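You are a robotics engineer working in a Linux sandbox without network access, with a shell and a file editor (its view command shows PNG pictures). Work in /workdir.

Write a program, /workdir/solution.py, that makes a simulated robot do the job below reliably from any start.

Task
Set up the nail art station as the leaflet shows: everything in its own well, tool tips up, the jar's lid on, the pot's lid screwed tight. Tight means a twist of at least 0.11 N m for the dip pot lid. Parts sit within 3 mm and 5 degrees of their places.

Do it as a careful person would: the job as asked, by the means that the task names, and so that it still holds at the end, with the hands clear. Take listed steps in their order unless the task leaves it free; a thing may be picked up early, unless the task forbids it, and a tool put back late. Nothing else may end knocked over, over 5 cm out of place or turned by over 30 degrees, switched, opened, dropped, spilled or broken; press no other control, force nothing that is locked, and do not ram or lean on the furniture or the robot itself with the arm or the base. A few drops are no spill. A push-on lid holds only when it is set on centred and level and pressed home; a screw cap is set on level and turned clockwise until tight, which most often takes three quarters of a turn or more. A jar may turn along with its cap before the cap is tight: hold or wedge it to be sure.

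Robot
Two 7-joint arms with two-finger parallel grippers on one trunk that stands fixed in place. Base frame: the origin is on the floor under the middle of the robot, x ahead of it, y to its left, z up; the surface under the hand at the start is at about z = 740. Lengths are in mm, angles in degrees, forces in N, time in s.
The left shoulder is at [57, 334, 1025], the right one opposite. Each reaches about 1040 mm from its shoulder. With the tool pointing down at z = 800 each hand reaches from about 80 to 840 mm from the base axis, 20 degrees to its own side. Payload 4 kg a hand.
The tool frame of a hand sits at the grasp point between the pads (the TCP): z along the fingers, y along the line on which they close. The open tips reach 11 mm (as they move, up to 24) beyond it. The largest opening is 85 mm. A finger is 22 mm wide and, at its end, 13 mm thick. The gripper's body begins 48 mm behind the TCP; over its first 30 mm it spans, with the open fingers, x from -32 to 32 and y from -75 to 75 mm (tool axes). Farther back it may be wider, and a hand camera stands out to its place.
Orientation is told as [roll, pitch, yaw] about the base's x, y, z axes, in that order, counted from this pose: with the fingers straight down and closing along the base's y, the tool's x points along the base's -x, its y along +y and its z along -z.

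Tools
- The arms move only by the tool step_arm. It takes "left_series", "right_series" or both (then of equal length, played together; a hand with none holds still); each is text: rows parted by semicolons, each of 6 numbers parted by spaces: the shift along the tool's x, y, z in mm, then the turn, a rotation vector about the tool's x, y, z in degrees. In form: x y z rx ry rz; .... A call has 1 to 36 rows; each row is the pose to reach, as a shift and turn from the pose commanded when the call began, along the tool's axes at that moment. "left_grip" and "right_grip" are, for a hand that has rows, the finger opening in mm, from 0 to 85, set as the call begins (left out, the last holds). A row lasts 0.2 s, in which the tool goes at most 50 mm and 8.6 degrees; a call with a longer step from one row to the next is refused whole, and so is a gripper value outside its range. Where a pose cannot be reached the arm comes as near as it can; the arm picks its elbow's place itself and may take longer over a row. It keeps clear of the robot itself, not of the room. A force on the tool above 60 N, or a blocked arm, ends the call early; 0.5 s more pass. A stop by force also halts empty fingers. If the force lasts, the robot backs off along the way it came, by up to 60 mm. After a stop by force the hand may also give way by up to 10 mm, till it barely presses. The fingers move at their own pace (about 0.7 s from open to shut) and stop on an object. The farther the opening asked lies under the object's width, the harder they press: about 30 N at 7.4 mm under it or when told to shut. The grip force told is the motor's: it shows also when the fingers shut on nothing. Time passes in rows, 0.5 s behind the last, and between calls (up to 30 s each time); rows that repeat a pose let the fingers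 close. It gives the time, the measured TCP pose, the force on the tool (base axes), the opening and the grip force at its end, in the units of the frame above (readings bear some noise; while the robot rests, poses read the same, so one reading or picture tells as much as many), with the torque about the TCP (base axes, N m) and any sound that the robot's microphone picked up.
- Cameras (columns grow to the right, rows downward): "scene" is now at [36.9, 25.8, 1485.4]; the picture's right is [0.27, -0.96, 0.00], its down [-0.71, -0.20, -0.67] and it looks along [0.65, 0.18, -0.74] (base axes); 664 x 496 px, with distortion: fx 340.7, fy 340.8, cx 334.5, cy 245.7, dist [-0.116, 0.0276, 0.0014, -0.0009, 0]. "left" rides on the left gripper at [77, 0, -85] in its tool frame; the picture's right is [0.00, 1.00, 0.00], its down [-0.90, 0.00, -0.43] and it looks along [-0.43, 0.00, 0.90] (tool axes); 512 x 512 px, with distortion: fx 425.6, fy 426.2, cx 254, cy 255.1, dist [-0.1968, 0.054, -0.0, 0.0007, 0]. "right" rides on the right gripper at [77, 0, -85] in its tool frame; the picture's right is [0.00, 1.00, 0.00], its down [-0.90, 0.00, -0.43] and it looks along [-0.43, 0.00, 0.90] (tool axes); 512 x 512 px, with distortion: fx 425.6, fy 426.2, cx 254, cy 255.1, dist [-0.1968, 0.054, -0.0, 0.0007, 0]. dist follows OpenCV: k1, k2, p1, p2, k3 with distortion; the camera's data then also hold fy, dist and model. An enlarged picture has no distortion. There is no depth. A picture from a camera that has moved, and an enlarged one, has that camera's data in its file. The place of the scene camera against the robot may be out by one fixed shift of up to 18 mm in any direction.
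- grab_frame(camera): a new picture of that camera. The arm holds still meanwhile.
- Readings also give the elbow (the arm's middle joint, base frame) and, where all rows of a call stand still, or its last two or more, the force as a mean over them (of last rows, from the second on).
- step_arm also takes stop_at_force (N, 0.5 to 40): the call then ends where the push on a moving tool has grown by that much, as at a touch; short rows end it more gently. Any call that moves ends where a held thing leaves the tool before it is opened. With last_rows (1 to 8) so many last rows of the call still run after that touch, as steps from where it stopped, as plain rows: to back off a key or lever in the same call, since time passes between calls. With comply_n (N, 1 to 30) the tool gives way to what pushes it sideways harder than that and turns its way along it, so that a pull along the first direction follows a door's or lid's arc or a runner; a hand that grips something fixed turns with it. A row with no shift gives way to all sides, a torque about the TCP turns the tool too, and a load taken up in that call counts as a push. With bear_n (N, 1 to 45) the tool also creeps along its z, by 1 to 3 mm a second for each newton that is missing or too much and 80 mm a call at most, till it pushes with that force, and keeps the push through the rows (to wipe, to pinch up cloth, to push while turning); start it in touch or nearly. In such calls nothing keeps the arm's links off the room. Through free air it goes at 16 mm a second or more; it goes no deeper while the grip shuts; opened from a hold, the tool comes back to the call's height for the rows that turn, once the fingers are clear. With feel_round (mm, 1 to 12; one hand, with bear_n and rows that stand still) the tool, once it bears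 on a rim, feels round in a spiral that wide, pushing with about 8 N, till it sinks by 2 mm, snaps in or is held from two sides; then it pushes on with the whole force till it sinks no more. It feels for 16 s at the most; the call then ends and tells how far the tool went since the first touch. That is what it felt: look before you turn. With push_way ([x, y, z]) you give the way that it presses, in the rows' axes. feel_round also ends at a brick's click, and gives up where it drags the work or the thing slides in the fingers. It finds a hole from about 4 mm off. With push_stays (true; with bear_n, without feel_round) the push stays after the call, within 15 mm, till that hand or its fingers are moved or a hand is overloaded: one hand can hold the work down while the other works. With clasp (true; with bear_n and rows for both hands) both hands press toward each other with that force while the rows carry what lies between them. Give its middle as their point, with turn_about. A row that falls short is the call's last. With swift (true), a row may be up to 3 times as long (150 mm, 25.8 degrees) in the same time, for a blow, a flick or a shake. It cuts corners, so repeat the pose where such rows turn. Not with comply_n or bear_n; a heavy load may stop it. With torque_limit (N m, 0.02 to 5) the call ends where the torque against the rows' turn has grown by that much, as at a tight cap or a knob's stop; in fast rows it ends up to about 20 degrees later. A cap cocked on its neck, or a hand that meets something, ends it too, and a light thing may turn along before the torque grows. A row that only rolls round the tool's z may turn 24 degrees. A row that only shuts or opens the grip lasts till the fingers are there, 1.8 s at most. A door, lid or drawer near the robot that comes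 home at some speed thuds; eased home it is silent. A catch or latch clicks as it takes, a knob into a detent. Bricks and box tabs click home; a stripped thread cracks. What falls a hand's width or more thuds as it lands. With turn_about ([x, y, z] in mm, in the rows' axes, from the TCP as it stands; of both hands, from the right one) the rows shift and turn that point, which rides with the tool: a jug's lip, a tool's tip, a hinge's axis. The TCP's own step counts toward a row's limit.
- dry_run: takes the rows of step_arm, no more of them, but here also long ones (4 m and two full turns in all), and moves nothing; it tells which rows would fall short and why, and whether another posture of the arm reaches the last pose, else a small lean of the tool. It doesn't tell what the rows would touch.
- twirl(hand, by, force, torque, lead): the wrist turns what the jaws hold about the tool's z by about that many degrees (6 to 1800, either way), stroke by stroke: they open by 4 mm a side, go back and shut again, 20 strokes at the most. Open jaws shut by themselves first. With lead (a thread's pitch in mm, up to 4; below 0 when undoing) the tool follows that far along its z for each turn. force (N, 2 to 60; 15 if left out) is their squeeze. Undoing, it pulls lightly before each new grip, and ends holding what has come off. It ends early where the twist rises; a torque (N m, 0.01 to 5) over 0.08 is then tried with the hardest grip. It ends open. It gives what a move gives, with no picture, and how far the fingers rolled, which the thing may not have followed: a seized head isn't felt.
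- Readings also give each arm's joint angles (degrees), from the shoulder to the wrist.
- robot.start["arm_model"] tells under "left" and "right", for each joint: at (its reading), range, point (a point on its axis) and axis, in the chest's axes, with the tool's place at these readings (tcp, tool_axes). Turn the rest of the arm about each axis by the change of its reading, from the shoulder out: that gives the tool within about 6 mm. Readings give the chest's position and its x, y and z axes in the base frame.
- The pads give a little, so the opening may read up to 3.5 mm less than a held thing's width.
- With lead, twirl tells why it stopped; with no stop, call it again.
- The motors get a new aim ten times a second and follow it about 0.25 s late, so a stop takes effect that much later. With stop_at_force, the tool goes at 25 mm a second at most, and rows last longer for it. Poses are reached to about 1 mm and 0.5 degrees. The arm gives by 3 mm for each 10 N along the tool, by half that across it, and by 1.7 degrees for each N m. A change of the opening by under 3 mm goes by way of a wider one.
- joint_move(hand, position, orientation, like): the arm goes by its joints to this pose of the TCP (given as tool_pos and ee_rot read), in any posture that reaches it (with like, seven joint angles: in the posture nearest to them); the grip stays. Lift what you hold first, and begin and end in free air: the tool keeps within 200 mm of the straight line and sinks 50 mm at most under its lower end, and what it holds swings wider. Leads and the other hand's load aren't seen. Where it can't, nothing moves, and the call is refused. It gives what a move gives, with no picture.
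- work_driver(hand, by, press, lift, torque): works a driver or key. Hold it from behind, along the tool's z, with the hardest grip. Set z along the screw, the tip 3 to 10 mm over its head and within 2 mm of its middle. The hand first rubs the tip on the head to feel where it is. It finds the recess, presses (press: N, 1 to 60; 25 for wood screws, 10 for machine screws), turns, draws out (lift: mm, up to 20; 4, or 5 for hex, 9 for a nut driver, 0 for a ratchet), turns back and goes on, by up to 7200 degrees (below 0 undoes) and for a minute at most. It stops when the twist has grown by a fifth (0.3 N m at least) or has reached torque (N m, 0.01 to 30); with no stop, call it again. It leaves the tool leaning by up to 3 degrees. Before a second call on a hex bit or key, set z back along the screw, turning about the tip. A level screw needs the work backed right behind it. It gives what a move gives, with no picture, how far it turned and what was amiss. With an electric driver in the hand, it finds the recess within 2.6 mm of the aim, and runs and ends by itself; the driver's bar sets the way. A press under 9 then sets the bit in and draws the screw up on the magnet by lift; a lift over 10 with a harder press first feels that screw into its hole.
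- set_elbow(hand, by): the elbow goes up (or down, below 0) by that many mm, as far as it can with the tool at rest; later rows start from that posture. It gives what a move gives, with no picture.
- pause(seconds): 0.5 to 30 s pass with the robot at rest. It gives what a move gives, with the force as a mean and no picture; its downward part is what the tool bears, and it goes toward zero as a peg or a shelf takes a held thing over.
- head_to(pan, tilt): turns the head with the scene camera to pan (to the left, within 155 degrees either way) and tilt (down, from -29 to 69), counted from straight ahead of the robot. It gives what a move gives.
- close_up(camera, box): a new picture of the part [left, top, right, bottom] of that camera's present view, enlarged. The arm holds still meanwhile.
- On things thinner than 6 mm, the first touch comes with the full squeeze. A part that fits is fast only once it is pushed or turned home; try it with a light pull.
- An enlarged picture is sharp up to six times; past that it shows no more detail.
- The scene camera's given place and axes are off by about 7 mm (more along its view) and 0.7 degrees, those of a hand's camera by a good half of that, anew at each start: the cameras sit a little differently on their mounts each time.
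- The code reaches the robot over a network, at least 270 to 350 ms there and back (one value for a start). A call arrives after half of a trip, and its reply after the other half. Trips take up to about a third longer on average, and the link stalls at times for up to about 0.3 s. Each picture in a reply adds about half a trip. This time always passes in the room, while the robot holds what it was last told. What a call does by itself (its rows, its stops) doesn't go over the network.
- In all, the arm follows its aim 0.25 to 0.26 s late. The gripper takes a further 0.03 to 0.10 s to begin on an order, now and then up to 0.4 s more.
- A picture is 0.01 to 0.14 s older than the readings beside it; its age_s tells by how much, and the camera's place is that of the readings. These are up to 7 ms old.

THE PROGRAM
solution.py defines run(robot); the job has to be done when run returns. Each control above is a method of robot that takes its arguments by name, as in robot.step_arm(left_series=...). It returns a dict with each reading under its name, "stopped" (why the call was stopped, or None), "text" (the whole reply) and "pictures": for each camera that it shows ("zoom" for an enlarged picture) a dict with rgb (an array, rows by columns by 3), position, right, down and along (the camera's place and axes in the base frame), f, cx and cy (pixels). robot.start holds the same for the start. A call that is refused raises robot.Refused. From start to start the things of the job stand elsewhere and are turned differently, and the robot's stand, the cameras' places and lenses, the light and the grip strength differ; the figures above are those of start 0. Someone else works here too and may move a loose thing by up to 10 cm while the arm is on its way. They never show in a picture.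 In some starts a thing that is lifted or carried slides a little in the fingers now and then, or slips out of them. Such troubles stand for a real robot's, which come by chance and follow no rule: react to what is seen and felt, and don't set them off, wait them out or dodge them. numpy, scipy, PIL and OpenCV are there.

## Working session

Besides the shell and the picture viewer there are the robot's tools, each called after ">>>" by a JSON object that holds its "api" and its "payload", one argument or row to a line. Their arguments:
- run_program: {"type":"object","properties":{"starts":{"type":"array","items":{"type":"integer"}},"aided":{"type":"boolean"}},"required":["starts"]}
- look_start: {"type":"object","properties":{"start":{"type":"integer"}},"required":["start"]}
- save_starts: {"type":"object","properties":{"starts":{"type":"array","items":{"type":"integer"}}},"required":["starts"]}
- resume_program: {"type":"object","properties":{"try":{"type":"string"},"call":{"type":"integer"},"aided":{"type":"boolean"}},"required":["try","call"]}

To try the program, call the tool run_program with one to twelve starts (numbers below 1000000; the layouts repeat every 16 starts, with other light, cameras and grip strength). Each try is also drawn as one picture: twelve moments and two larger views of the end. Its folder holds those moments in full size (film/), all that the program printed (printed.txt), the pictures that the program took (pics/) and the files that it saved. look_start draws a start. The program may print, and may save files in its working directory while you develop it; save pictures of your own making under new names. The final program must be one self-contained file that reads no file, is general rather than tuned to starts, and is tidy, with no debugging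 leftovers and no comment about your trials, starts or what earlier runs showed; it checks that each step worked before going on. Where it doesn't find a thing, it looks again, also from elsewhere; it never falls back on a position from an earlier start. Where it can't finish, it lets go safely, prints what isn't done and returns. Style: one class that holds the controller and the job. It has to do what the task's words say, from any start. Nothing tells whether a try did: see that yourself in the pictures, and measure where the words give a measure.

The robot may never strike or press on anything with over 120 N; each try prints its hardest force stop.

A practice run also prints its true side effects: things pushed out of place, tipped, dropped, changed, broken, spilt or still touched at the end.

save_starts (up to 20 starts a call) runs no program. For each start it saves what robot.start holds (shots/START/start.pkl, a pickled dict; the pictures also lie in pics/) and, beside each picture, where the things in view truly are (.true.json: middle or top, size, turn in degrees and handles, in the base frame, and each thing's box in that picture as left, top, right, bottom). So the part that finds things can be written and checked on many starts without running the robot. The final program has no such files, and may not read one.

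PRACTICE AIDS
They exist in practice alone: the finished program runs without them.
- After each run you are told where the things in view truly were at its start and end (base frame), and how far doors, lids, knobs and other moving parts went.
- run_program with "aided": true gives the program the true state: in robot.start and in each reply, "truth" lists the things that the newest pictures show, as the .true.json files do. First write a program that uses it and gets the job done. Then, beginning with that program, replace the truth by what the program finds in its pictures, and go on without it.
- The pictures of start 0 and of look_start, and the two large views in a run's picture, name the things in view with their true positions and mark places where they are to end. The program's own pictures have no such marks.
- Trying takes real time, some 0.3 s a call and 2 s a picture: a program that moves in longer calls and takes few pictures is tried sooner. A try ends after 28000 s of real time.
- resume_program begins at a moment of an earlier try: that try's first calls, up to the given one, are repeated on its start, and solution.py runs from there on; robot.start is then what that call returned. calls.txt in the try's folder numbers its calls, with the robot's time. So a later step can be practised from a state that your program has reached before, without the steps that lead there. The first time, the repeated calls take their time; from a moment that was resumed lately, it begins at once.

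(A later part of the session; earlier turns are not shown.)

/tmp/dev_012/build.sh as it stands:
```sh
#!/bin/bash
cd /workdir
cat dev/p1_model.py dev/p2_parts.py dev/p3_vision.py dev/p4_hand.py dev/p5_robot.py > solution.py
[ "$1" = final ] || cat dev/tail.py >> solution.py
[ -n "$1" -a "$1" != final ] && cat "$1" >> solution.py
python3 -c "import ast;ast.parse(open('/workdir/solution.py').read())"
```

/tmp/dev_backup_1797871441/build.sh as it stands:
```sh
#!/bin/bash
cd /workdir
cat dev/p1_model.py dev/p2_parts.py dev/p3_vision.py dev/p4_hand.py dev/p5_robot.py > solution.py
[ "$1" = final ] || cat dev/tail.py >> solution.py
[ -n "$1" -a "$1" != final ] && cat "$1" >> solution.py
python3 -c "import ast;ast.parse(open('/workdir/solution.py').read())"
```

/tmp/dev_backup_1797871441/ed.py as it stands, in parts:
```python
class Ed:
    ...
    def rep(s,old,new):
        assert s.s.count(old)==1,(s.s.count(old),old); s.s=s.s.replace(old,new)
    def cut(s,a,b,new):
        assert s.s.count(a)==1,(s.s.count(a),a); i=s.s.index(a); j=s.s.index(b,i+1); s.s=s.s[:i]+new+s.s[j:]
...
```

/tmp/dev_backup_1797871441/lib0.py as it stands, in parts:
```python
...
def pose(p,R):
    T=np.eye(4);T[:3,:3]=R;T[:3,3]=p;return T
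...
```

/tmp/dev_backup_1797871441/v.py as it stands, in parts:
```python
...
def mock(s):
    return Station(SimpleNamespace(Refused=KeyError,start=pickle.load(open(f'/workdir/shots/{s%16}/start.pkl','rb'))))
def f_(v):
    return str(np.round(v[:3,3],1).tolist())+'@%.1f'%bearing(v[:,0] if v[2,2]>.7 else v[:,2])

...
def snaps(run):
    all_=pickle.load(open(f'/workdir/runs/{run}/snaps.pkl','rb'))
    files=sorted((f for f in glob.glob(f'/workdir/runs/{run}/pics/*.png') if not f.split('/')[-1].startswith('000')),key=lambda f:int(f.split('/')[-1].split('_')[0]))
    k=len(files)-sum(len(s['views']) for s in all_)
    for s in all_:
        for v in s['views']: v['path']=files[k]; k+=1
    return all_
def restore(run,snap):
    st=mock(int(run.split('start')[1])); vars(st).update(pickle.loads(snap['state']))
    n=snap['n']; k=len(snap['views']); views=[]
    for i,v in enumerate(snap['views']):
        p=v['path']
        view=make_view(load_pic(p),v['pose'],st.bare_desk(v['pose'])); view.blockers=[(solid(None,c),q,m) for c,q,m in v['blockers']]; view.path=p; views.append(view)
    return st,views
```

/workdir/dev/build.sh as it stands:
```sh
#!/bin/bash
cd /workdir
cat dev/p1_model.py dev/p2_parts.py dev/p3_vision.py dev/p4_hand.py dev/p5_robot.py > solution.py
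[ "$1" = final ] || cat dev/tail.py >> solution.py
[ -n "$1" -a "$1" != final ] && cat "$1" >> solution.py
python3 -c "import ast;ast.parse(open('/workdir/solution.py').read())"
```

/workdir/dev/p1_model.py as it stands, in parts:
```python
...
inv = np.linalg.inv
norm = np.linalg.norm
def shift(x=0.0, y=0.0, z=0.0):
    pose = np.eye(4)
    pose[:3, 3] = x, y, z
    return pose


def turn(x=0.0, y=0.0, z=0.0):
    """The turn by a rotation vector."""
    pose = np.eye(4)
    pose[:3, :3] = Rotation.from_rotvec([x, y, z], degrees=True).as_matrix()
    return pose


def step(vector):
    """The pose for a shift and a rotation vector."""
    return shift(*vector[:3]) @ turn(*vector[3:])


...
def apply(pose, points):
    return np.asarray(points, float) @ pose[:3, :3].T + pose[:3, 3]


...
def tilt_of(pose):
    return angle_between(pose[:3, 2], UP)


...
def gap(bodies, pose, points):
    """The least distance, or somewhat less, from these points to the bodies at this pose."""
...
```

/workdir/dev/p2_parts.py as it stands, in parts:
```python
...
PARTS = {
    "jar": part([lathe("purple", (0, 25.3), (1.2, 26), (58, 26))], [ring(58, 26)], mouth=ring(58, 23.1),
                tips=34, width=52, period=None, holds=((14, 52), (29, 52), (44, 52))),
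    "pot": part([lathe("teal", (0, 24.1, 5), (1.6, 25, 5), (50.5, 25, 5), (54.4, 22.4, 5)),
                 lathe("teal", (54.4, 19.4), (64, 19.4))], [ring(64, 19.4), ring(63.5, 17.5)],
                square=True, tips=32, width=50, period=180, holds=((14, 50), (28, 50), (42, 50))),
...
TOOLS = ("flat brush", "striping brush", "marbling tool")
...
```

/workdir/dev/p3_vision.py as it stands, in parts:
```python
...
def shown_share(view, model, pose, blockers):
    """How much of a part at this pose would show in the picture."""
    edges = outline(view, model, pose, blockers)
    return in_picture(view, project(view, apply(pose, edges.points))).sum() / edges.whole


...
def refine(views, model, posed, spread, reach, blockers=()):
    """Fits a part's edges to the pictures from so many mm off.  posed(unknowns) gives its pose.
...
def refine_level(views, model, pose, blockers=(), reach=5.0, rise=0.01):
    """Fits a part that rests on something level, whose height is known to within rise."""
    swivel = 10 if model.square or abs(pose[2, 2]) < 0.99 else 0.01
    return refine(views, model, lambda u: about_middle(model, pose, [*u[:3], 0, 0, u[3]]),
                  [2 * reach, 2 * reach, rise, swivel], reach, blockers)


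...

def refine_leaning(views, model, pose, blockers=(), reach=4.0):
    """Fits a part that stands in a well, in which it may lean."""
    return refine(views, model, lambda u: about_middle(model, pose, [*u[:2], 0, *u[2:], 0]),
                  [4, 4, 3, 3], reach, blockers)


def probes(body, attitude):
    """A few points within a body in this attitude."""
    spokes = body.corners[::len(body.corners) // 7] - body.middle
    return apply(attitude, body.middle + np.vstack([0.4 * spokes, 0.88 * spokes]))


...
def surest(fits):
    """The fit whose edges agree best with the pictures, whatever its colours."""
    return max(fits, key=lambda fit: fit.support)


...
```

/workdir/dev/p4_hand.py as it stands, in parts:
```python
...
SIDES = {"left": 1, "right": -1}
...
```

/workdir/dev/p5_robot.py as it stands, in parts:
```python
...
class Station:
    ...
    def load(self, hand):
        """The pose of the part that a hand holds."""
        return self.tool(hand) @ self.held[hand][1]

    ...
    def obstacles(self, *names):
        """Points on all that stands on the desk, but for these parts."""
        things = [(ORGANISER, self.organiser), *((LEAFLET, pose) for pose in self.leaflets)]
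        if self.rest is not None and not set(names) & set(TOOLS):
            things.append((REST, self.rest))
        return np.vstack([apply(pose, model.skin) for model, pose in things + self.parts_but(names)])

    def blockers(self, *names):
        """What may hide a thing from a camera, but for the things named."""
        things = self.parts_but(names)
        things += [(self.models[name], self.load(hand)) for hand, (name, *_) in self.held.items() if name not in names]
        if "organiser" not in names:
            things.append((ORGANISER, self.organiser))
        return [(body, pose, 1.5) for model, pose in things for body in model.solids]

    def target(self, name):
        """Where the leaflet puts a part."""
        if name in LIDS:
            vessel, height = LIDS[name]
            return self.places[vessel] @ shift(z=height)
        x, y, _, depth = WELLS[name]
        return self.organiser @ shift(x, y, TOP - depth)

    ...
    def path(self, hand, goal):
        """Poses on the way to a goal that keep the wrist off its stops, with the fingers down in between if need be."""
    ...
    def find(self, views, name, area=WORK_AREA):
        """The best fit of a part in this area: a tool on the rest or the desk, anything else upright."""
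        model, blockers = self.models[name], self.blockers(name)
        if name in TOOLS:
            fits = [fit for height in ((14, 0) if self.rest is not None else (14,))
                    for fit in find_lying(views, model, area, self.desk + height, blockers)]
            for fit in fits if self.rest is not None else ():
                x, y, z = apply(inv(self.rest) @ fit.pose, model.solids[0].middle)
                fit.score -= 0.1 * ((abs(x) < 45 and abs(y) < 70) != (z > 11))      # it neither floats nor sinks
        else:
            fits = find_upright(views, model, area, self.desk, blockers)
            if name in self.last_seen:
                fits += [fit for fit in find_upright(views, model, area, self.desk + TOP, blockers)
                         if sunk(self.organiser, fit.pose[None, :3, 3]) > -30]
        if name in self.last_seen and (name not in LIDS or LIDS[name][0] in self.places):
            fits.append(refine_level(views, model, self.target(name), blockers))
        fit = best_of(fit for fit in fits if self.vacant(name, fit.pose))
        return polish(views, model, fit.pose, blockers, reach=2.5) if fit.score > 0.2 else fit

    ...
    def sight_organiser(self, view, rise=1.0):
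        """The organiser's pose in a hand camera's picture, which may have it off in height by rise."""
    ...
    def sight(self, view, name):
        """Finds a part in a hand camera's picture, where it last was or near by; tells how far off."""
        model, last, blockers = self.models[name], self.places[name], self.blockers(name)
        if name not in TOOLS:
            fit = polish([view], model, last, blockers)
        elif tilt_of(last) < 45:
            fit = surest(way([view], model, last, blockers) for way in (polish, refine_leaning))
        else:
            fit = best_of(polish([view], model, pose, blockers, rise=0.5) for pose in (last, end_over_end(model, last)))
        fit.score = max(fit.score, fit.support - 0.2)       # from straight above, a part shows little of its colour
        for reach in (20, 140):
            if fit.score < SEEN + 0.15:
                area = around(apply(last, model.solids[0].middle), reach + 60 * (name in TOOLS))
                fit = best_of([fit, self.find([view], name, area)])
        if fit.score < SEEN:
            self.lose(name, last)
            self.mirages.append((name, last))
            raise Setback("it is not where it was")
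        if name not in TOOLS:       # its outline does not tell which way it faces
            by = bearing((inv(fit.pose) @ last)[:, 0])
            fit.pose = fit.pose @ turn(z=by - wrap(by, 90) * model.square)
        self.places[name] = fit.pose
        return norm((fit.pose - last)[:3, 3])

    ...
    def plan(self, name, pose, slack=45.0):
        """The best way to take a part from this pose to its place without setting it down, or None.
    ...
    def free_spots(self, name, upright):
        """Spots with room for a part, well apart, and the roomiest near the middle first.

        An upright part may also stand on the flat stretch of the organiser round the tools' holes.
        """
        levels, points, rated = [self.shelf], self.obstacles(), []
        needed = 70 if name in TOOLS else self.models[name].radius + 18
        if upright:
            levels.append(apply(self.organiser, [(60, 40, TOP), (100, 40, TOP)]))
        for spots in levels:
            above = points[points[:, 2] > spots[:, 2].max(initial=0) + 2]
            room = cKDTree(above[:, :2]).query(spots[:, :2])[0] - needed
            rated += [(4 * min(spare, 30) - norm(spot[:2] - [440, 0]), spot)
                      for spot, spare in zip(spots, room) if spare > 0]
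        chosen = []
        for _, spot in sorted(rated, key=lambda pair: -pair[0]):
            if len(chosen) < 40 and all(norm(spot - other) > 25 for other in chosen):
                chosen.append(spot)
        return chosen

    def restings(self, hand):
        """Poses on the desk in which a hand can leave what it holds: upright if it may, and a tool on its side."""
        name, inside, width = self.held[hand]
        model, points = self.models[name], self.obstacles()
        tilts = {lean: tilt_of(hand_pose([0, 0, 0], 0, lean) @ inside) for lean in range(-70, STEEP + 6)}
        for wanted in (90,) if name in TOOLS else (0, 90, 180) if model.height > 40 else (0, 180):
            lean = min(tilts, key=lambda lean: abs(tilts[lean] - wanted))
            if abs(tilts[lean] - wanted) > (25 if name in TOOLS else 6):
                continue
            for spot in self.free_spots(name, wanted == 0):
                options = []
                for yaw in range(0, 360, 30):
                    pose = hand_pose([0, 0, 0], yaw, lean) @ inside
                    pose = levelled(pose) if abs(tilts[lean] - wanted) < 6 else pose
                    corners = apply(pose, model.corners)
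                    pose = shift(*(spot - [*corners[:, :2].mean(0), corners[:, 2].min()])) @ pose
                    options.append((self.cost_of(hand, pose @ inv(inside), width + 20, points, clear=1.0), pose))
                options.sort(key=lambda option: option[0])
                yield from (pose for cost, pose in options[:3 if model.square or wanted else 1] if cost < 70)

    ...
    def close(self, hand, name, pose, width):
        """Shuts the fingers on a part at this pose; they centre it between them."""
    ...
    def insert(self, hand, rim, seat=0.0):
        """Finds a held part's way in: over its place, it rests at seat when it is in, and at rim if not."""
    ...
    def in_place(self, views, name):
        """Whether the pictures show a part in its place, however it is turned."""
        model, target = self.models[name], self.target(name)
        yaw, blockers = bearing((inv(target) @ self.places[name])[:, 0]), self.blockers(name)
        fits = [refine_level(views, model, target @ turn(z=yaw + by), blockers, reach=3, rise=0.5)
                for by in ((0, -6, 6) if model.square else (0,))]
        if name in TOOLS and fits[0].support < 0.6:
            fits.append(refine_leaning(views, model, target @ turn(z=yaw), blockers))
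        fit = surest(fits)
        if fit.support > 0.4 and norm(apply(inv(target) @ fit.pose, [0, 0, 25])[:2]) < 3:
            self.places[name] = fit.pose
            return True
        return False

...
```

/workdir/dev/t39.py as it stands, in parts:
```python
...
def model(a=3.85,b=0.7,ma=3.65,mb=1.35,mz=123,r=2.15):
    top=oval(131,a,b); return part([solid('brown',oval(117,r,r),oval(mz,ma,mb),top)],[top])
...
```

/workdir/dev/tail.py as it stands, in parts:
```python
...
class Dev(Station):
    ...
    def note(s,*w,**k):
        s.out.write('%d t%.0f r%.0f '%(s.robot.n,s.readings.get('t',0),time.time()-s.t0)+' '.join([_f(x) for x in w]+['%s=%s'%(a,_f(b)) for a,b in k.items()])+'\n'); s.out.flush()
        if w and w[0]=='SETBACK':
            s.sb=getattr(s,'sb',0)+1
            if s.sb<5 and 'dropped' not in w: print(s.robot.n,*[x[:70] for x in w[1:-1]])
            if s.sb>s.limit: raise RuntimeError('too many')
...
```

View /tmp/a.png

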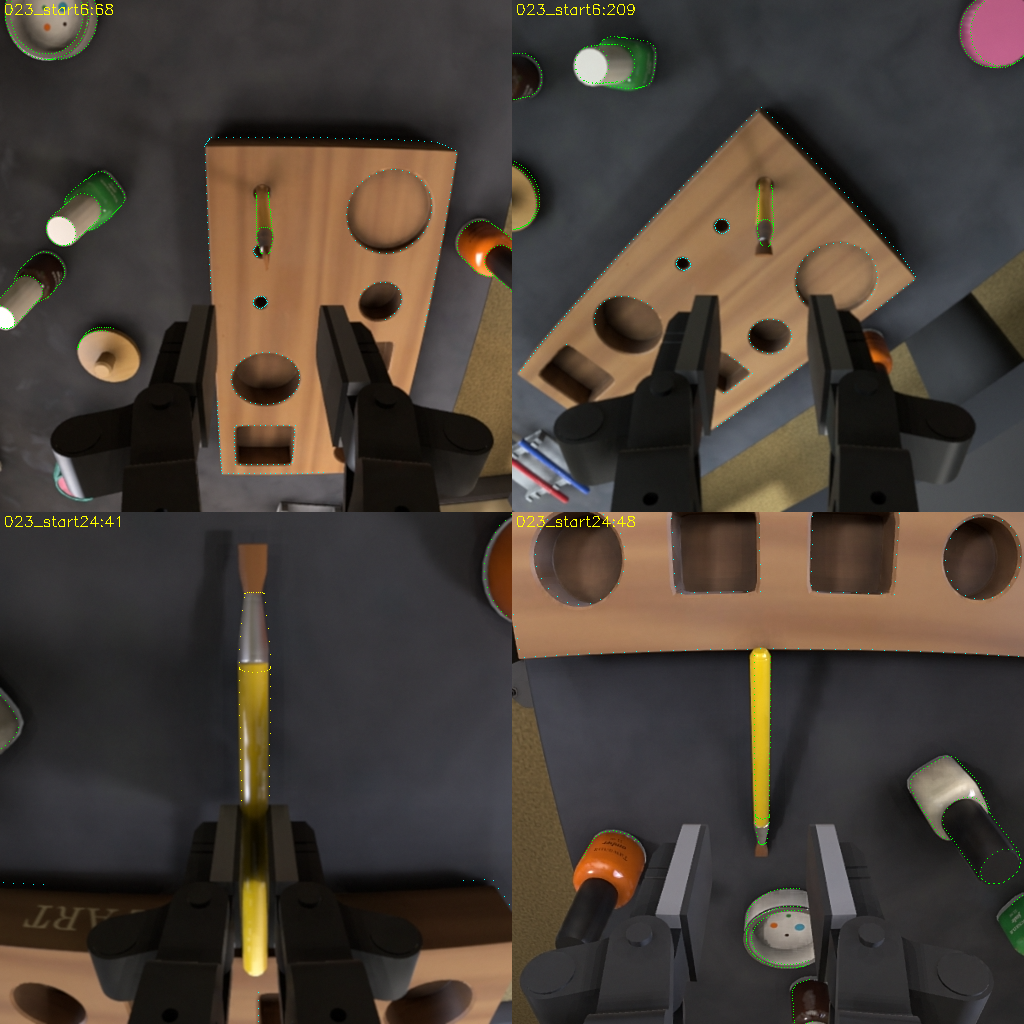

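```bash
cd /workdir/dev; cat > t40.py <<'EOF'
exec(open('v.py').read())
from multiprocessing import Pool
cv2.setNumThreads(1)
def lean2(views,model,pose,blockers=(),reach=4.0,sp=0.6,tl=2):
    return refine(views,model,lambda u:pose@shift(z=14)@step([*u[:2],0,*u[2:],0])@shift(z=-14),[sp,sp,tl,tl],reach,blockers)
def job(run):
    out=[]
    try: S=snaps(run)
    except Exception: return out
    for s in S:
        if len(s['views'])!=1 or 'zoom' in s['views'][0]['path']: continue
        state=pickle.loads(s['state'])
        for name in TOOLS:
            t=s['truth'].get(name)
            if not t or t['tilt']>10 or not 809<t['centre'][2]<818 or state['held']: continue
            if not any(np.hypot(*(np.array(state['readings'][h+'_tool_pos'][:2])-t['centre'][:2]))<15 and state['readings'][h+'_tool_pos'][2]>900 for h in SIDES): continue
            st,(v,)=restore(run,s)
            try: st.organiser=st.sight_organiser(v)
            except Setback: continue
            m,T,b=PARTS[name],st.target(name),st.blockers(name)
            F=[refine_level([v],m,T,b,reach=3,rise=0.5),refine_leaning([v],m,T,b),lean2([v],m,T,b),lean2([v],m,T,b,reach=3,tl=1)]
            out.append((run,s['n'],name,t['tilt'],[(f.support,tilt_of(f.pose),norm(apply(inv(T)@f.pose,[0,0,25])[:2]),norm(apply(f.pose,[0,0,t['size'][2]/2])[:2]-t['centre'][:2])) for f in F]))
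    return out
if __name__=='__main__':
    runs=[d.split('/')[-1] for d in sorted(glob.glob('../runs/0[12]*')) if d.split('/')[-1][:3] in('016','018','019','022','023')]
    R=[r for o in Pool(2).map(job,runs,1) for r in o]; pickle.dump(R,open('/tmp/t40.pkl','wb'))
    A=np.array([r[4] for r in R]); tt=np.array([r[3] for r in R]); print(len(R),np.bincount(tt.astype(int)))
    for k in range(4): print(k,'support',np.percentile(A[:,k,0],[0,2,10,50]).round(2),'tilt err',np.percentile(abs(A[:,k,1]-tt),[50,90,100]).round(1),'off',np.percentile(A[:,k,2],[50,90,100]).round(1),'err',np.percentile(A[:,k,3],[50,90,100]).round(1))
    for r in R:
        if r[4][0][0]<0.66 or r[3]>0: print(*r[:4],' | '.join('%.2f %.1f %.1f %.1f'%f for f in r[4]))
EOF
OMP_NUM_THREADS=1 OPENBLAS_NUM_THREADS=1 python3 t40.py
```

```text
137 [127   0   0  10]
0 support [0.32 0.47 0.63 0.8 ] tilt err [0. 0. 3.] off [0.9 1.4 4.1] err [0.8 1.5 2.2]
1 support [0.43 0.55 0.66 0.81] tilt err [1.5 3.1 5.3] off [2.8 4.7 7.9] err [1.6 2.7 4.8]
2 support [0.4  0.53 0.64 0.81] tilt err [0.5 0.8 2.3] off [0.3 0.5 0.8] err [0.6 1.2 2.6]
3 support [0.31 0.53 0.61 0.8 ] tilt err [0.5 0.8 2.7] off [0.3 0.5 0.9] err [0.7 1.5 2.4]
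016_start62 310 flat brush 0 0.63 0.0 0.5 0.2 | 0.62 3.0 3.4 1.8 | 0.69 0.6 0.2 0.2 | 0.66 0.3 0.3 0.3
016_start62 405 marbling tool 3 0.32 0.0 1.0 1.7 | 0.43 3.0 4.8 4.8 | 0.40 1.2 0.3 2.6 | 0.31 0.5 0.5 1.8
016_start62 413 marbling tool 3 0.76 0.0 4.1 1.7 | 0.81 2.8 0.5 0.1 | 0.81 2.6 0.6 0.0 | 0.79 2.2 0.9 0.0
016_start62 424 marbling tool 3 0.54 0.0 0.6 1.9 | 0.67 2.0 1.2 0.4 | 0.51 0.9 0.5 1.7 | 0.52 0.4 0.4 2.2
016_start62 436 marbling tool 3 0.57 0.0 0.4 1.8 | 0.64 0.9 1.6 0.3 | 0.58 0.7 0.3 1.8 | 0.61 0.3 0.1 2.2
016_start62 455 marbling tool 3 0.72 0.0 3.8 1.4 | 0.75 2.3 0.8 0.4 | 0.74 2.3 0.6 0.4 | 0.58 0.6 0.3 1.7
016_start62 467 marbling tool 3 0.73 0.0 3.9 1.5 | 0.77 2.1 1.2 0.4 | 0.77 2.5 0.6 0.3 | 0.56 0.8 0.4 1.6
016_start62 479 marbling tool 3 0.74 0.0 4.0 1.7 | 0.81 3.0 0.2 0.6 | 0.81 2.6 0.6 0.6 | 0.61 0.8 0.4 1.5
016_start62 498 marbling tool 3 0.53 0.0 0.8 2.1 | 0.70 2.0 1.3 0.7 | 0.71 2.4 0.7 0.8 | 0.54 0.5 0.4 2.4
016_start62 509 marbling tool 3 0.70 0.0 3.4 0.9 | 0.80 2.5 0.7 0.5 | 0.78 2.4 0.6 0.6 | 0.60 0.7 0.4 1.8
018_start64 362 striping brush 3 0.74 0.0 3.1 1.0 | 0.78 3.5 1.7 1.2 | 0.79 2.0 0.4 0.5 | 0.65 0.8 0.3 1.5
018_start67 389 marbling tool 0 0.62 0.0 1.4 0.4 | 0.65 0.9 2.5 0.1 | 0.61 0.9 0.6 0.8 | 0.61 0.8 0.7 0.8
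018_start67 395 marbling tool 0 0.54 0.0 1.0 0.3 | 0.55 0.6 0.1 0.5 | 0.55 0.6 0.1 0.5 | 0.55 0.6 0.1 0.5
018_start68 363 marbling tool 0 0.61 0.0 1.0 1.2 | 0.60 2.2 4.0 2.6 | 0.61 0.5 0.3 0.9 | 0.61 0.4 0.3 0.9
018_start78 354 striping brush 0 0.64 0.0 0.6 0.1 | 0.65 1.5 1.5 0.7 | 0.63 0.4 0.0 0.1 | 0.62 0.4 0.1 0.1
018_start78 398 marbling tool 0 0.60 0.0 0.3 0.5 | 0.65 0.5 0.9 0.7 | 0.63 0.2 0.4 0.4 | 0.62 0.1 0.4 0.4
019_start83 454 marbling tool 0 0.44 0.0 0.4 0.2 | 0.46 0.5 0.5 0.4 | 0.44 0.3 0.1 0.4 | 0.44 0.3 0.1 0.3
019_start86 412 marbling tool 0 0.56 0.0 1.1 0.8 | 0.55 1.8 3.5 1.9 | 0.54 0.7 0.5 0.6 | 0.54 0.6 0.5 0.6
019_start89 321 marbling tool 0 0.64 0.0 0.7 1.4 | 0.67 1.7 2.9 2.4 | 0.64 0.3 0.2 1.1 | 0.65 0.3 0.2 1.2
023_start6 68 flat brush 0 0.58 0.0 1.1 0.4 | 0.66 3.2 3.2 1.6 | 0.56 0.6 0.4 0.1 | 0.56 0.5 0.5 0.2
023_start6 353 flat brush 0 0.47 0.0 0.4 0.4 | 0.62 1.3 1.5 1.3 | 0.57 0.6 0.5 0.8 | 0.56 0.6 0.4 0.8
023_start6 356 flat brush 0 0.43 0.0 0.4 0.7 | 0.61 1.4 1.7 1.2 | 0.57 0.7 0.7 1.1 | 0.54 0.6 0.6 1.0
```

```bash
cd /workdir/dev; cat > t41.py <<'EOF'
exec(open('t40.py').read().split('def job')[0])
def job(run):
    out=[]
    try: S=snaps(run)
    except Exception: return out
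    for s in S[12::3]:
        if len(s['views'])!=1 or 'zoom' in s['views'][0]['path']: continue
        state=pickle.loads(s['state'])
        if state['held'] or len(state['seated'])<5: continue
        st,(v,)=restore(run,s)
        for name in TOOLS:
            t=s['truth'].get(name)
            if name in state['seated'] or (t and t['tilt']<60): continue
            m,T,b=PARTS[name],st.target(name),st.blockers(name)
            if shown_share(v,m,T,b)<0.8: continue
            out.append((run,s['n'],name,refine_level([v],m,T,b,reach=3,rise=0.5).support,lean2([v],m,T,b).support))
    return out
if __name__=='__main__':
    runs=[d.split('/')[-1] for d in sorted(glob.glob('../runs/0[12]*')) if d.split('/')[-1][:3] in('018','019')]
    R=[r for o in Pool(2).map(job,runs,1) for r in o]
    A=np.array([r[3:] for r in R]); print(len(R),np.percentile(A,[50,90,99,100],axis=0).round(2).T)
EOF
OMP_NUM_THREADS=1 OPENBLAS_NUM_THREADS=1 python3 t41.py; grep -E '^(   \. )?(39[0-9]|40[0-9]|41[0-3]) ' ../runs/016_start62/trace.txt | grep -v organiser | cut -c1-190; echo;  grep -E '^(   \. )?(35[2-9]|36[0-3]) ' ../runs/018_start64/trace.txt | grep -v organiser | cut -c1-190
```

```text
3 [[0.6  0.61 0.61 0.61]
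 [0.61 0.62 0.62 0.62]]
   . 390 t898 step l n2  -> [450.1, 29.4, 1035.5] [45.2, -0.1, -179.8] w34.5 F[-0.7, 0.3, 0.3] M[0.03, 0.01, 0.0] j[14, 18, 4, 104, -55, 61, 19] 
   . 391 t902 step l n14 {'stop_at_force': 5} -> [448.7, -17.6, 986.2] [45.2, 0.3, -179.7] w34.5 F[0.1, 0.5, -0.4] M[0.03, -0.04, 0.01] j[20, 24, 2, 107, -61, 52, 23] 
   . 392 t903 step l n1  -> [450.2, -17.4, 987.4] [44.6, 0.4, -179.7] w34.5 F[-0.1, -0.2, -0.4] M[-0.01, -0.01, 0.02] j[20, 24, 3, 107, -60, 52, 22] 
   . 393 t904 step l n1 {'left_grip': 0.0} -> [450.7, -16.8, 988.0] [44.7, -0.1, -179.6] w8.1 F[0.2, 0.6, 0.1] M[-0.04, 0.0, 0.07] j[20, 24, 3, 106, -60, 52, 22] 
393 t904 r1265 closed marbling tool 8.10 err[0.5, 0.1, -0.4] true@0.0/45
   . 394 t906 step r n1 {'right_grip': 32.0} -> [449.3, -71.0, 965.0] [0.1, 45.3, -89.8] w31.5 F[-0.9, 0.1, 0.4] M[0.03, -0.01, 0.0] j[-39, 72, -100, 110, 54, 50, 22] 
   . 395 t908 step r n4  -> [449.3, -127.8, 1022.5] [0.2, 45.4, -89.7] w31.5 F[1.1, -0.1, 0.2] M[0.0, -0.02, -0.03] j[-47, 71, -109, 106, 46, 61, 29] 
   . 396 t912 step r n17  -> [460.5, -560.6, 1021.3] [0.4, -0.1, -180.0] w31.5 F[0.3, 0.3, 1.2] M[-0.01, 0.02, -0.01] j[-70, 45, -82, 82, 45, 90, -9] 
   . 397 t916 step l n15  -> [643.3, 100.6, 952.5] [-0.1, 0.2, 120.2] w7.4 F[0.1, -0.1, 0.5] M[0.0, -0.01, 0.03] j[25, 48, 10, 50, -8, 82, 42] 
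   . 398 t917 step l n2  -> [644.1, 100.5, 918.9] [0.0, 0.2, 120.2] w7.4 F[0.1, 0.4, 0.3] M[0.0, 0.0, -0.02] j[26, 50, 12, 54, -9, 78, 44] 
399 t917 r1285 load marbling tool [-0.4, 0.2, -0.8] [0.1, 0.1, -0.0] err[-0.0, -0.1, -0.0] true@-61.0/0
   . 400 t919 step l n1  -> [644.4, 98.8, 905.5] [-0.3, -0.2, 120.2] w7.4 F[0.0, -0.3, 0.2] M[0.02, 0.01, 0.01] j[26, 50, 12, 54, -9, 76, 43] 
   . 401 t921 step l n6 {'stop_at_force': 4} -> [643.9, 98.7, 878.3] [0.5, -0.1, 120.2] w7.4 F[-0.6, -0.3, 0.4] M[-0.01, -0.03, 0.01] j[26, 52, 11, 56, -10, 73, 44] 
   . 402 t926 step l n23 {'stop_at_force': 2.5} -> [643.8, 98.8, 848.6] [0.4, -0.1, 120.2] w7.4 F[-0.1, -0.9, -0.6] M[-0.02, -0.03, 0.01] j[26, 54, 11, 59, -10, 69, 44] stopped in row 20 (le
402 t926 r1297 lower marbling tool 1.11 [-0.9, -0.2]
   . 403 t928 step l n1 {'left_grip': 32.1} -> [643.8, 98.8, 848.6] [0.4, -0.1, 120.2] w32.9 F[0.4, -0.6, 0.2] M[0.04, -0.02, 0.01] j[26, 54, 11, 59, -10, 69, 44] 
   . 404 t929 step l n4  -> [644.1, 99.1, 948.9] [0.4, 0.0, 120.2] w32.9 F[0.5, -0.4, -0.1] M[0.01, 0.02, -0.05] j[25, 49, 11, 49, -8, 83, 43] 
405 t929 r1302 in place marbling tool False 0.33 [-1.5, -0.3] 0.00 err[-2.6, 1.2, 0.7] true@-61.0/3
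405 t929 r1302 SETBACK marbling tool the marbling tool does not sit in its place @check<put_away
405 t929 r1304 choose marbling tool left [120.1, 14.9, 0.3] cost=19.86 lean=-15 back=0.00 more=20 direct=True
   . 406 t933 step l n5 {'left_grip': 28.0} -> [628.2, 126.5, 943.8] [0.3, 14.8, 119.9] w27.6 F[-0.7, 0.3, 0.1] M[0.03, -0.01, 0.0] j[17, 37, 5, 75, -16, 59, 54] 
407 t933 r1309 find marbling tool 0.00 0.00 None 
407 t933 r1309 find marbling tool 0.00 0.00 None 
407 t933 r1309 SETBACK marbling tool it is not where it was @sight<sight<pick<put_away
   . 408 t939 step l n12 {'left_grip': 85.0} -> [614.3, 54.7, 949.3] [0.1, 0.0, 58.4] w85.3 F[0.2, -0.4, 0.6] M[0.0, 0.03, 0.03] j[25, 47, -3, 52, 2, 81, 94] 
   . 410 t946 step l n30 {'left_grip': 85.0} -> [653.6, 152.2, 950.8] [0.3, -0.1, -101.8] w85.3 F[0.3, -0.1, -0.2] M[0.0, -0.02, -0.04] j[32, 50, 38, 54, -29, 84, -80] 
   . 412 t951 step l n17 {'left_grip': 85.0} -> [654.1, 95.6, 969.7] [-0.3, -0.1, 158.2] w85.3 F[0.3, 0.0, 0.6] M[0.0, -0.03, 0.02] j[28, 51, 19, 42, -14, 88, 7] 
413 t951 r1327 find marbling tool 0.00 0.00 None 
413 t951 r1341 round marbling tool [642.3, 100.2] False None [[645.0, 99.0, 813.0], 3]

   . 352 t823 step r n1  -> [587.0, 14.0, 879.6] [0.1, 0.5, -116.0] w8.1 F[-0.4, 0.9, -0.2] M[0.0, 0.03, 0.02] j[38, 51, 11, 57, -9, 72, 36] 
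   . 353 t824 step r n1  -> [588.1, 13.7, 879.3] [0.1, 0.4, -115.5] w8.1 F[-0.1, -0.3, -0.1] M[-0.02, -0.06, -0.02] j[37, 52, 11, 57, -9, 72, 37] 
   . 354 t827 step r n23 {'stop_at_force': 2.5} -> [587.4, 12.8, 872.1] [0.0, 0.2, -115.5] w8.1 F[-1.0, 0.1, -0.6] M[0.05, -0.02, -0.03] j[37, 52, 10, 58, -9, 71, 37] stopped in row 10 (righ
354 t827 r1465 lower striping brush 23.51 [-0.1, -0.9]
   . 355 t828 step r n1  -> [588.7, 12.5, 879.9] [0.0, 0.3, -115.5] w8.1 F[0.4, 0.6, 0.1] M[0.01, 0.01, -0.01] j[37, 52, 10, 57, -9, 72, 37] 
   . 356 t829 step r n1  -> [587.6, 14.0, 878.6] [0.0, 0.3, -116.0] w8.1 F[0.5, -0.6, 0.2] M[-0.01, 0.02, -0.02] j[37, 52, 11, 57, -9, 72, 36] 
   . 357 t830 step r n1  -> [586.4, 14.0, 880.0] [0.0, 0.3, -115.5] w8.1 F[0.1, 0.0, 0.1] M[-0.02, 0.02, 0.01] j[37, 51, 10, 57, -9, 72, 36] 
   . 358 t831 step r n1  -> [587.7, 13.0, 878.3] [0.0, 0.3, -115.5] w8.1 F[0.0, 0.3, -0.2] M[0.01, -0.01, -0.01] j[37, 52, 10, 57, -9, 72, 36] 
   . 359 t835 step r n23 {'stop_at_force': 2.5} -> [587.4, 14.1, 849.5] [0.1, -0.1, -115.5] w8.1 F[0.5, -0.9, -0.2] M[-0.07, -0.01, -0.01] j[37, 53, 10, 59, -9, 69, 36] stopped in row 17 (ri
359 t835 r1478 lower striping brush 0.92 [-0.2, -0.2]
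   . 360 t837 step r n1 {'right_grip': 32.1} -> [587.7, 14.2, 850.4] [-0.2, 0.4, -115.6] w31.7 F[-0.5, -0.7, 0.5] M[-0.04, -0.01, 0.0] j[37, 53, 10, 59, -9, 68, 37] 
   . 361 t838 step r n4  -> [587.6, 15.2, 949.8] [-0.2, 0.4, -115.6] w31.7 F[-0.6, 0.8, -0.5] M[-0.01, -0.01, -0.01] j[37, 49, 10, 49, -8, 82, 35] 
362 t838 r1485 in place striping brush True 0.73 [1.2, 2.7] 0.00 err[-0.1, 0.9, 0.4] true@-116.0/3
362 t838 r1485 choose marbling tool left [171.6, 0.0, 0.0] cost=26.15 lean=-90 back=0.00 more=20 direct=True
   . 363 t844 step r n18  -> [457.4, -561.4, 1019.1] [-0.1, 0.0, -179.9] w31.7 F[0.0, -0.6, 0.1] M[0.03, -0.04, 0.02] j[-8, 24, 34, 85, -14, 76, 43] 
```

```bash
cd /workdir/dev; sed -i 's/shown_share(v,m,T,b)<0.8/shown_share(v,m,T,b)<0.45/; s/S\[12::3\]/S[12::2]/' t41.py; cat >> t41.py <<'EOF'
    for r in sorted(R,key=lambda r:-r[4])[:12]: print(r[:3],np.round(r[3:],2))
EOF
OMP_NUM_THREADS=1 OPENBLAS_NUM_THREADS=1 python3 t41.py
```

```text
104 [[0.15 0.36 0.91 0.97]
 [0.12 0.29 0.95 0.98]]
('018_start64', 325, 'marbling tool') [0.9  0.98]
('019_start80', 323, 'marbling tool') [0.97 0.96]
('018_start68', 297, 'marbling tool') [0.91 0.91]
('018_start65', 240, 'striping brush') [0.7  0.67]
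('019_start87', 304, 'marbling tool') [0.6  0.61]
('019_start82', 271, 'marbling tool') [0.54 0.51]
('019_start82', 143, 'flat brush') [0.32 0.34]
('018_start78', 309, 'marbling tool') [0.79 0.33]
('018_start78', 309, 'striping brush') [0.3  0.32]
('018_start65', 240, 'marbling tool') [0.26 0.3 ]
('019_start88', 272, 'striping brush') [0.29 0.3 ]
('019_start80', 323, 'striping brush') [0.36 0.26]
```

```bash
cd /workdir/dev; cat > /tmp/e.py <<'EOF'
import sys; sys.path.insert(0,'/workdir/dev')
from ed import Ed
with Ed('p3_vision.py') as e:
    e.cut('def refine_leaning(','def probes(','''def refine_leaning(views, model, pose, blockers):
    """Fits a tool that stands in a hole, in which it may lean about the hole's middle."""
    return refine(views, model, lambda u: pose @ shift(z=14) @ step([*u[:2], 0, *u[2:], 0]) @ shift(z=-14),
                  [0.6, 0.6, 2, 2], 4.0, blockers)


''')
with Ed('p5_robot.py') as e:
    e.rep('''        elif tilt_of(last) < 45:
            fit = surest(way([view], model, last, blockers) for way in (polish, refine_leaning))
''','''        elif tilt_of(last) < 10 and self.in_place([view], name):
            return norm((self.places[name] - last)[:3, 3])
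''')
    e.cut('''        fits = [refine_level(views, model, target @ turn(z=yaw + by)''','''        if fit.support > 0.4 and norm(''','''        if name in TOOLS:
            fit = refine_leaning(views, model, target @ turn(z=yaw), blockers)
        else:
            fit = surest(refine_level(views, model, target @ turn(z=yaw + by), blockers, reach=3, rise=0.5)
                         for by in ((0, -6, 6) if model.square else (0,)))
''')
    e.rep('''        levels, points, rated = [self.shelf], self.obstacles(), []
        needed = 70 if name in TOOLS else self.models[name].radius + 18
''','''        model, levels, points, rated = self.models[name], [self.shelf], self.obstacles(), []
        needed = max(model.radius + 18, 0 if upright else model.height / 2 + 12)
''')
    e.rep('''                    corners = apply(pose, model.corners)
                    pose = shift(*(spot - [*corners[:, :2].mean(0), corners[:, 2].min()])) @ pose
''','''                    x, y, _ = apply(pose, [0, 0, model.height / 2])
                    pose = shift(*(spot - [x, y, apply(pose, model.corners)[:, 2].min()])) @ pose
''')
EOF
python3 /tmp/e.py; ./build.sh final; python3 lint.py
cat > t42.py <<'EOF'
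exec(open('v.py').read())
# relay spots with the new rule, from the states in which a tool was about to be set down
for run in ('019_start88','018_start72','018_start78','016_start62','016_start56','015_start46','014_start30','023_start24'):
    try: S=snaps(run)
    except Exception as e: print(run,'-'); continue
    done=set()
    for s in S:
        state=pickle.loads(s['state'])
        for h,(n,i,w) in state['held'].items():
            if n in TOOLS and n not in done and abs(i[2,2])<0.2:
                done.add(n); st=mock(int(run.split('start')[1])); vars(st).update(state)
                if abs(st.load(h)[2,2])>0.2: continue
                pts=st.obstacles(); allp=np.vstack([pts]+[apply(p,PARTS[k].skin) for k,p in pickle.loads(S[6]['state'])['places'].items()]) 
                first=[x for x in S if len(pickle.loads(x['state'])['places'])>8][0]; s0=mock(int(run.split('start')[1])); vars(s0).update(pickle.loads(first['state'])); P=s0.obstacles()
                sides=ConvexHull(P[P[:,2]<s0.desk+6,:2]).equations; st.shelf=st.ground[(st.ground[:,:2]@sides[:,:2].T+sides[:,2]).max(1)<-20]
                poses=list(islice(st.restings(h),90)); ok=[k for k,p in enumerate(poses) if st.plan(n,p)] if 0 else [next((k for k,p in enumerate(poses) if st.plan(n,p)),None)]
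                p=poses[ok[0] or 0]; print(run,n,len(poses),ok,f_(p),'gap %.0f'%gap(PARTS[n].solids,p,pts),flush=True)
EOF
python3 t42.py
```

```text
unused def __init__
no doc: ['evidence', '__init__', 'clear_height']
long: [] 1889
019_start88 flat brush 90 [0] [397.2, -43.3, 743.8]@-60.0 gap 50
018_start72 flat brush 90 [0] [397.2, -43.3, 743.8]@-60.0 gap 50
018_start78 striping brush 35 [0] [529.4, -85.0, 743.9]@-30.0 gap 50
018_start78 marbling tool 35 [0] [532.0, -86.5, 743.9]@-30.0 gap 50
016_start62 flat brush 21 [0] [533.3, -87.3, 743.9]@-30.0 gap 50
016_start62 striping brush 32 [0] [529.4, -85.0, 743.9]@-30.0 gap 50
016_start62 marbling tool 27 [0] [532.0, -86.5, 743.9]@-30.0 gap 50
016_start56 flat brush 90 [0] [397.2, -43.3, 743.9]@-60.0 gap 50
015_start46 -
014_start30 -
023_start24 flat brush 77 [None] [693.3, 172.8, 743.9]@-30.0 gap 16
```

```bash
cd /workdir/dev; cat > exp4.py <<'EOF'

class Spun(Dev):
    once=True
    def hand_over(s,giver):
        t=super().hand_over(giver); n,i,w=s.held[t]
        if n=='flat brush' and s.once:
            rng=np.random.default_rng(int(abs(s.organiser[0,3])*1000)); by=rng.choice([-1,1])*rng.choice([6,6,15,40,85])
            s.note('spun',by); s.held[t]=n,i@turn(z=by),w; s.once=False
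        return t
def run(robot):
    d=Spun(robot)
    try: d.run()
    except Exception: print(traceback.format_exc()[-400:])
    d.out.close(); pickle.dump(d.snaps,open('snaps.pkl','wb'))
EOF
./build.sh dev/exp4.py
```

```text
(no output)
```

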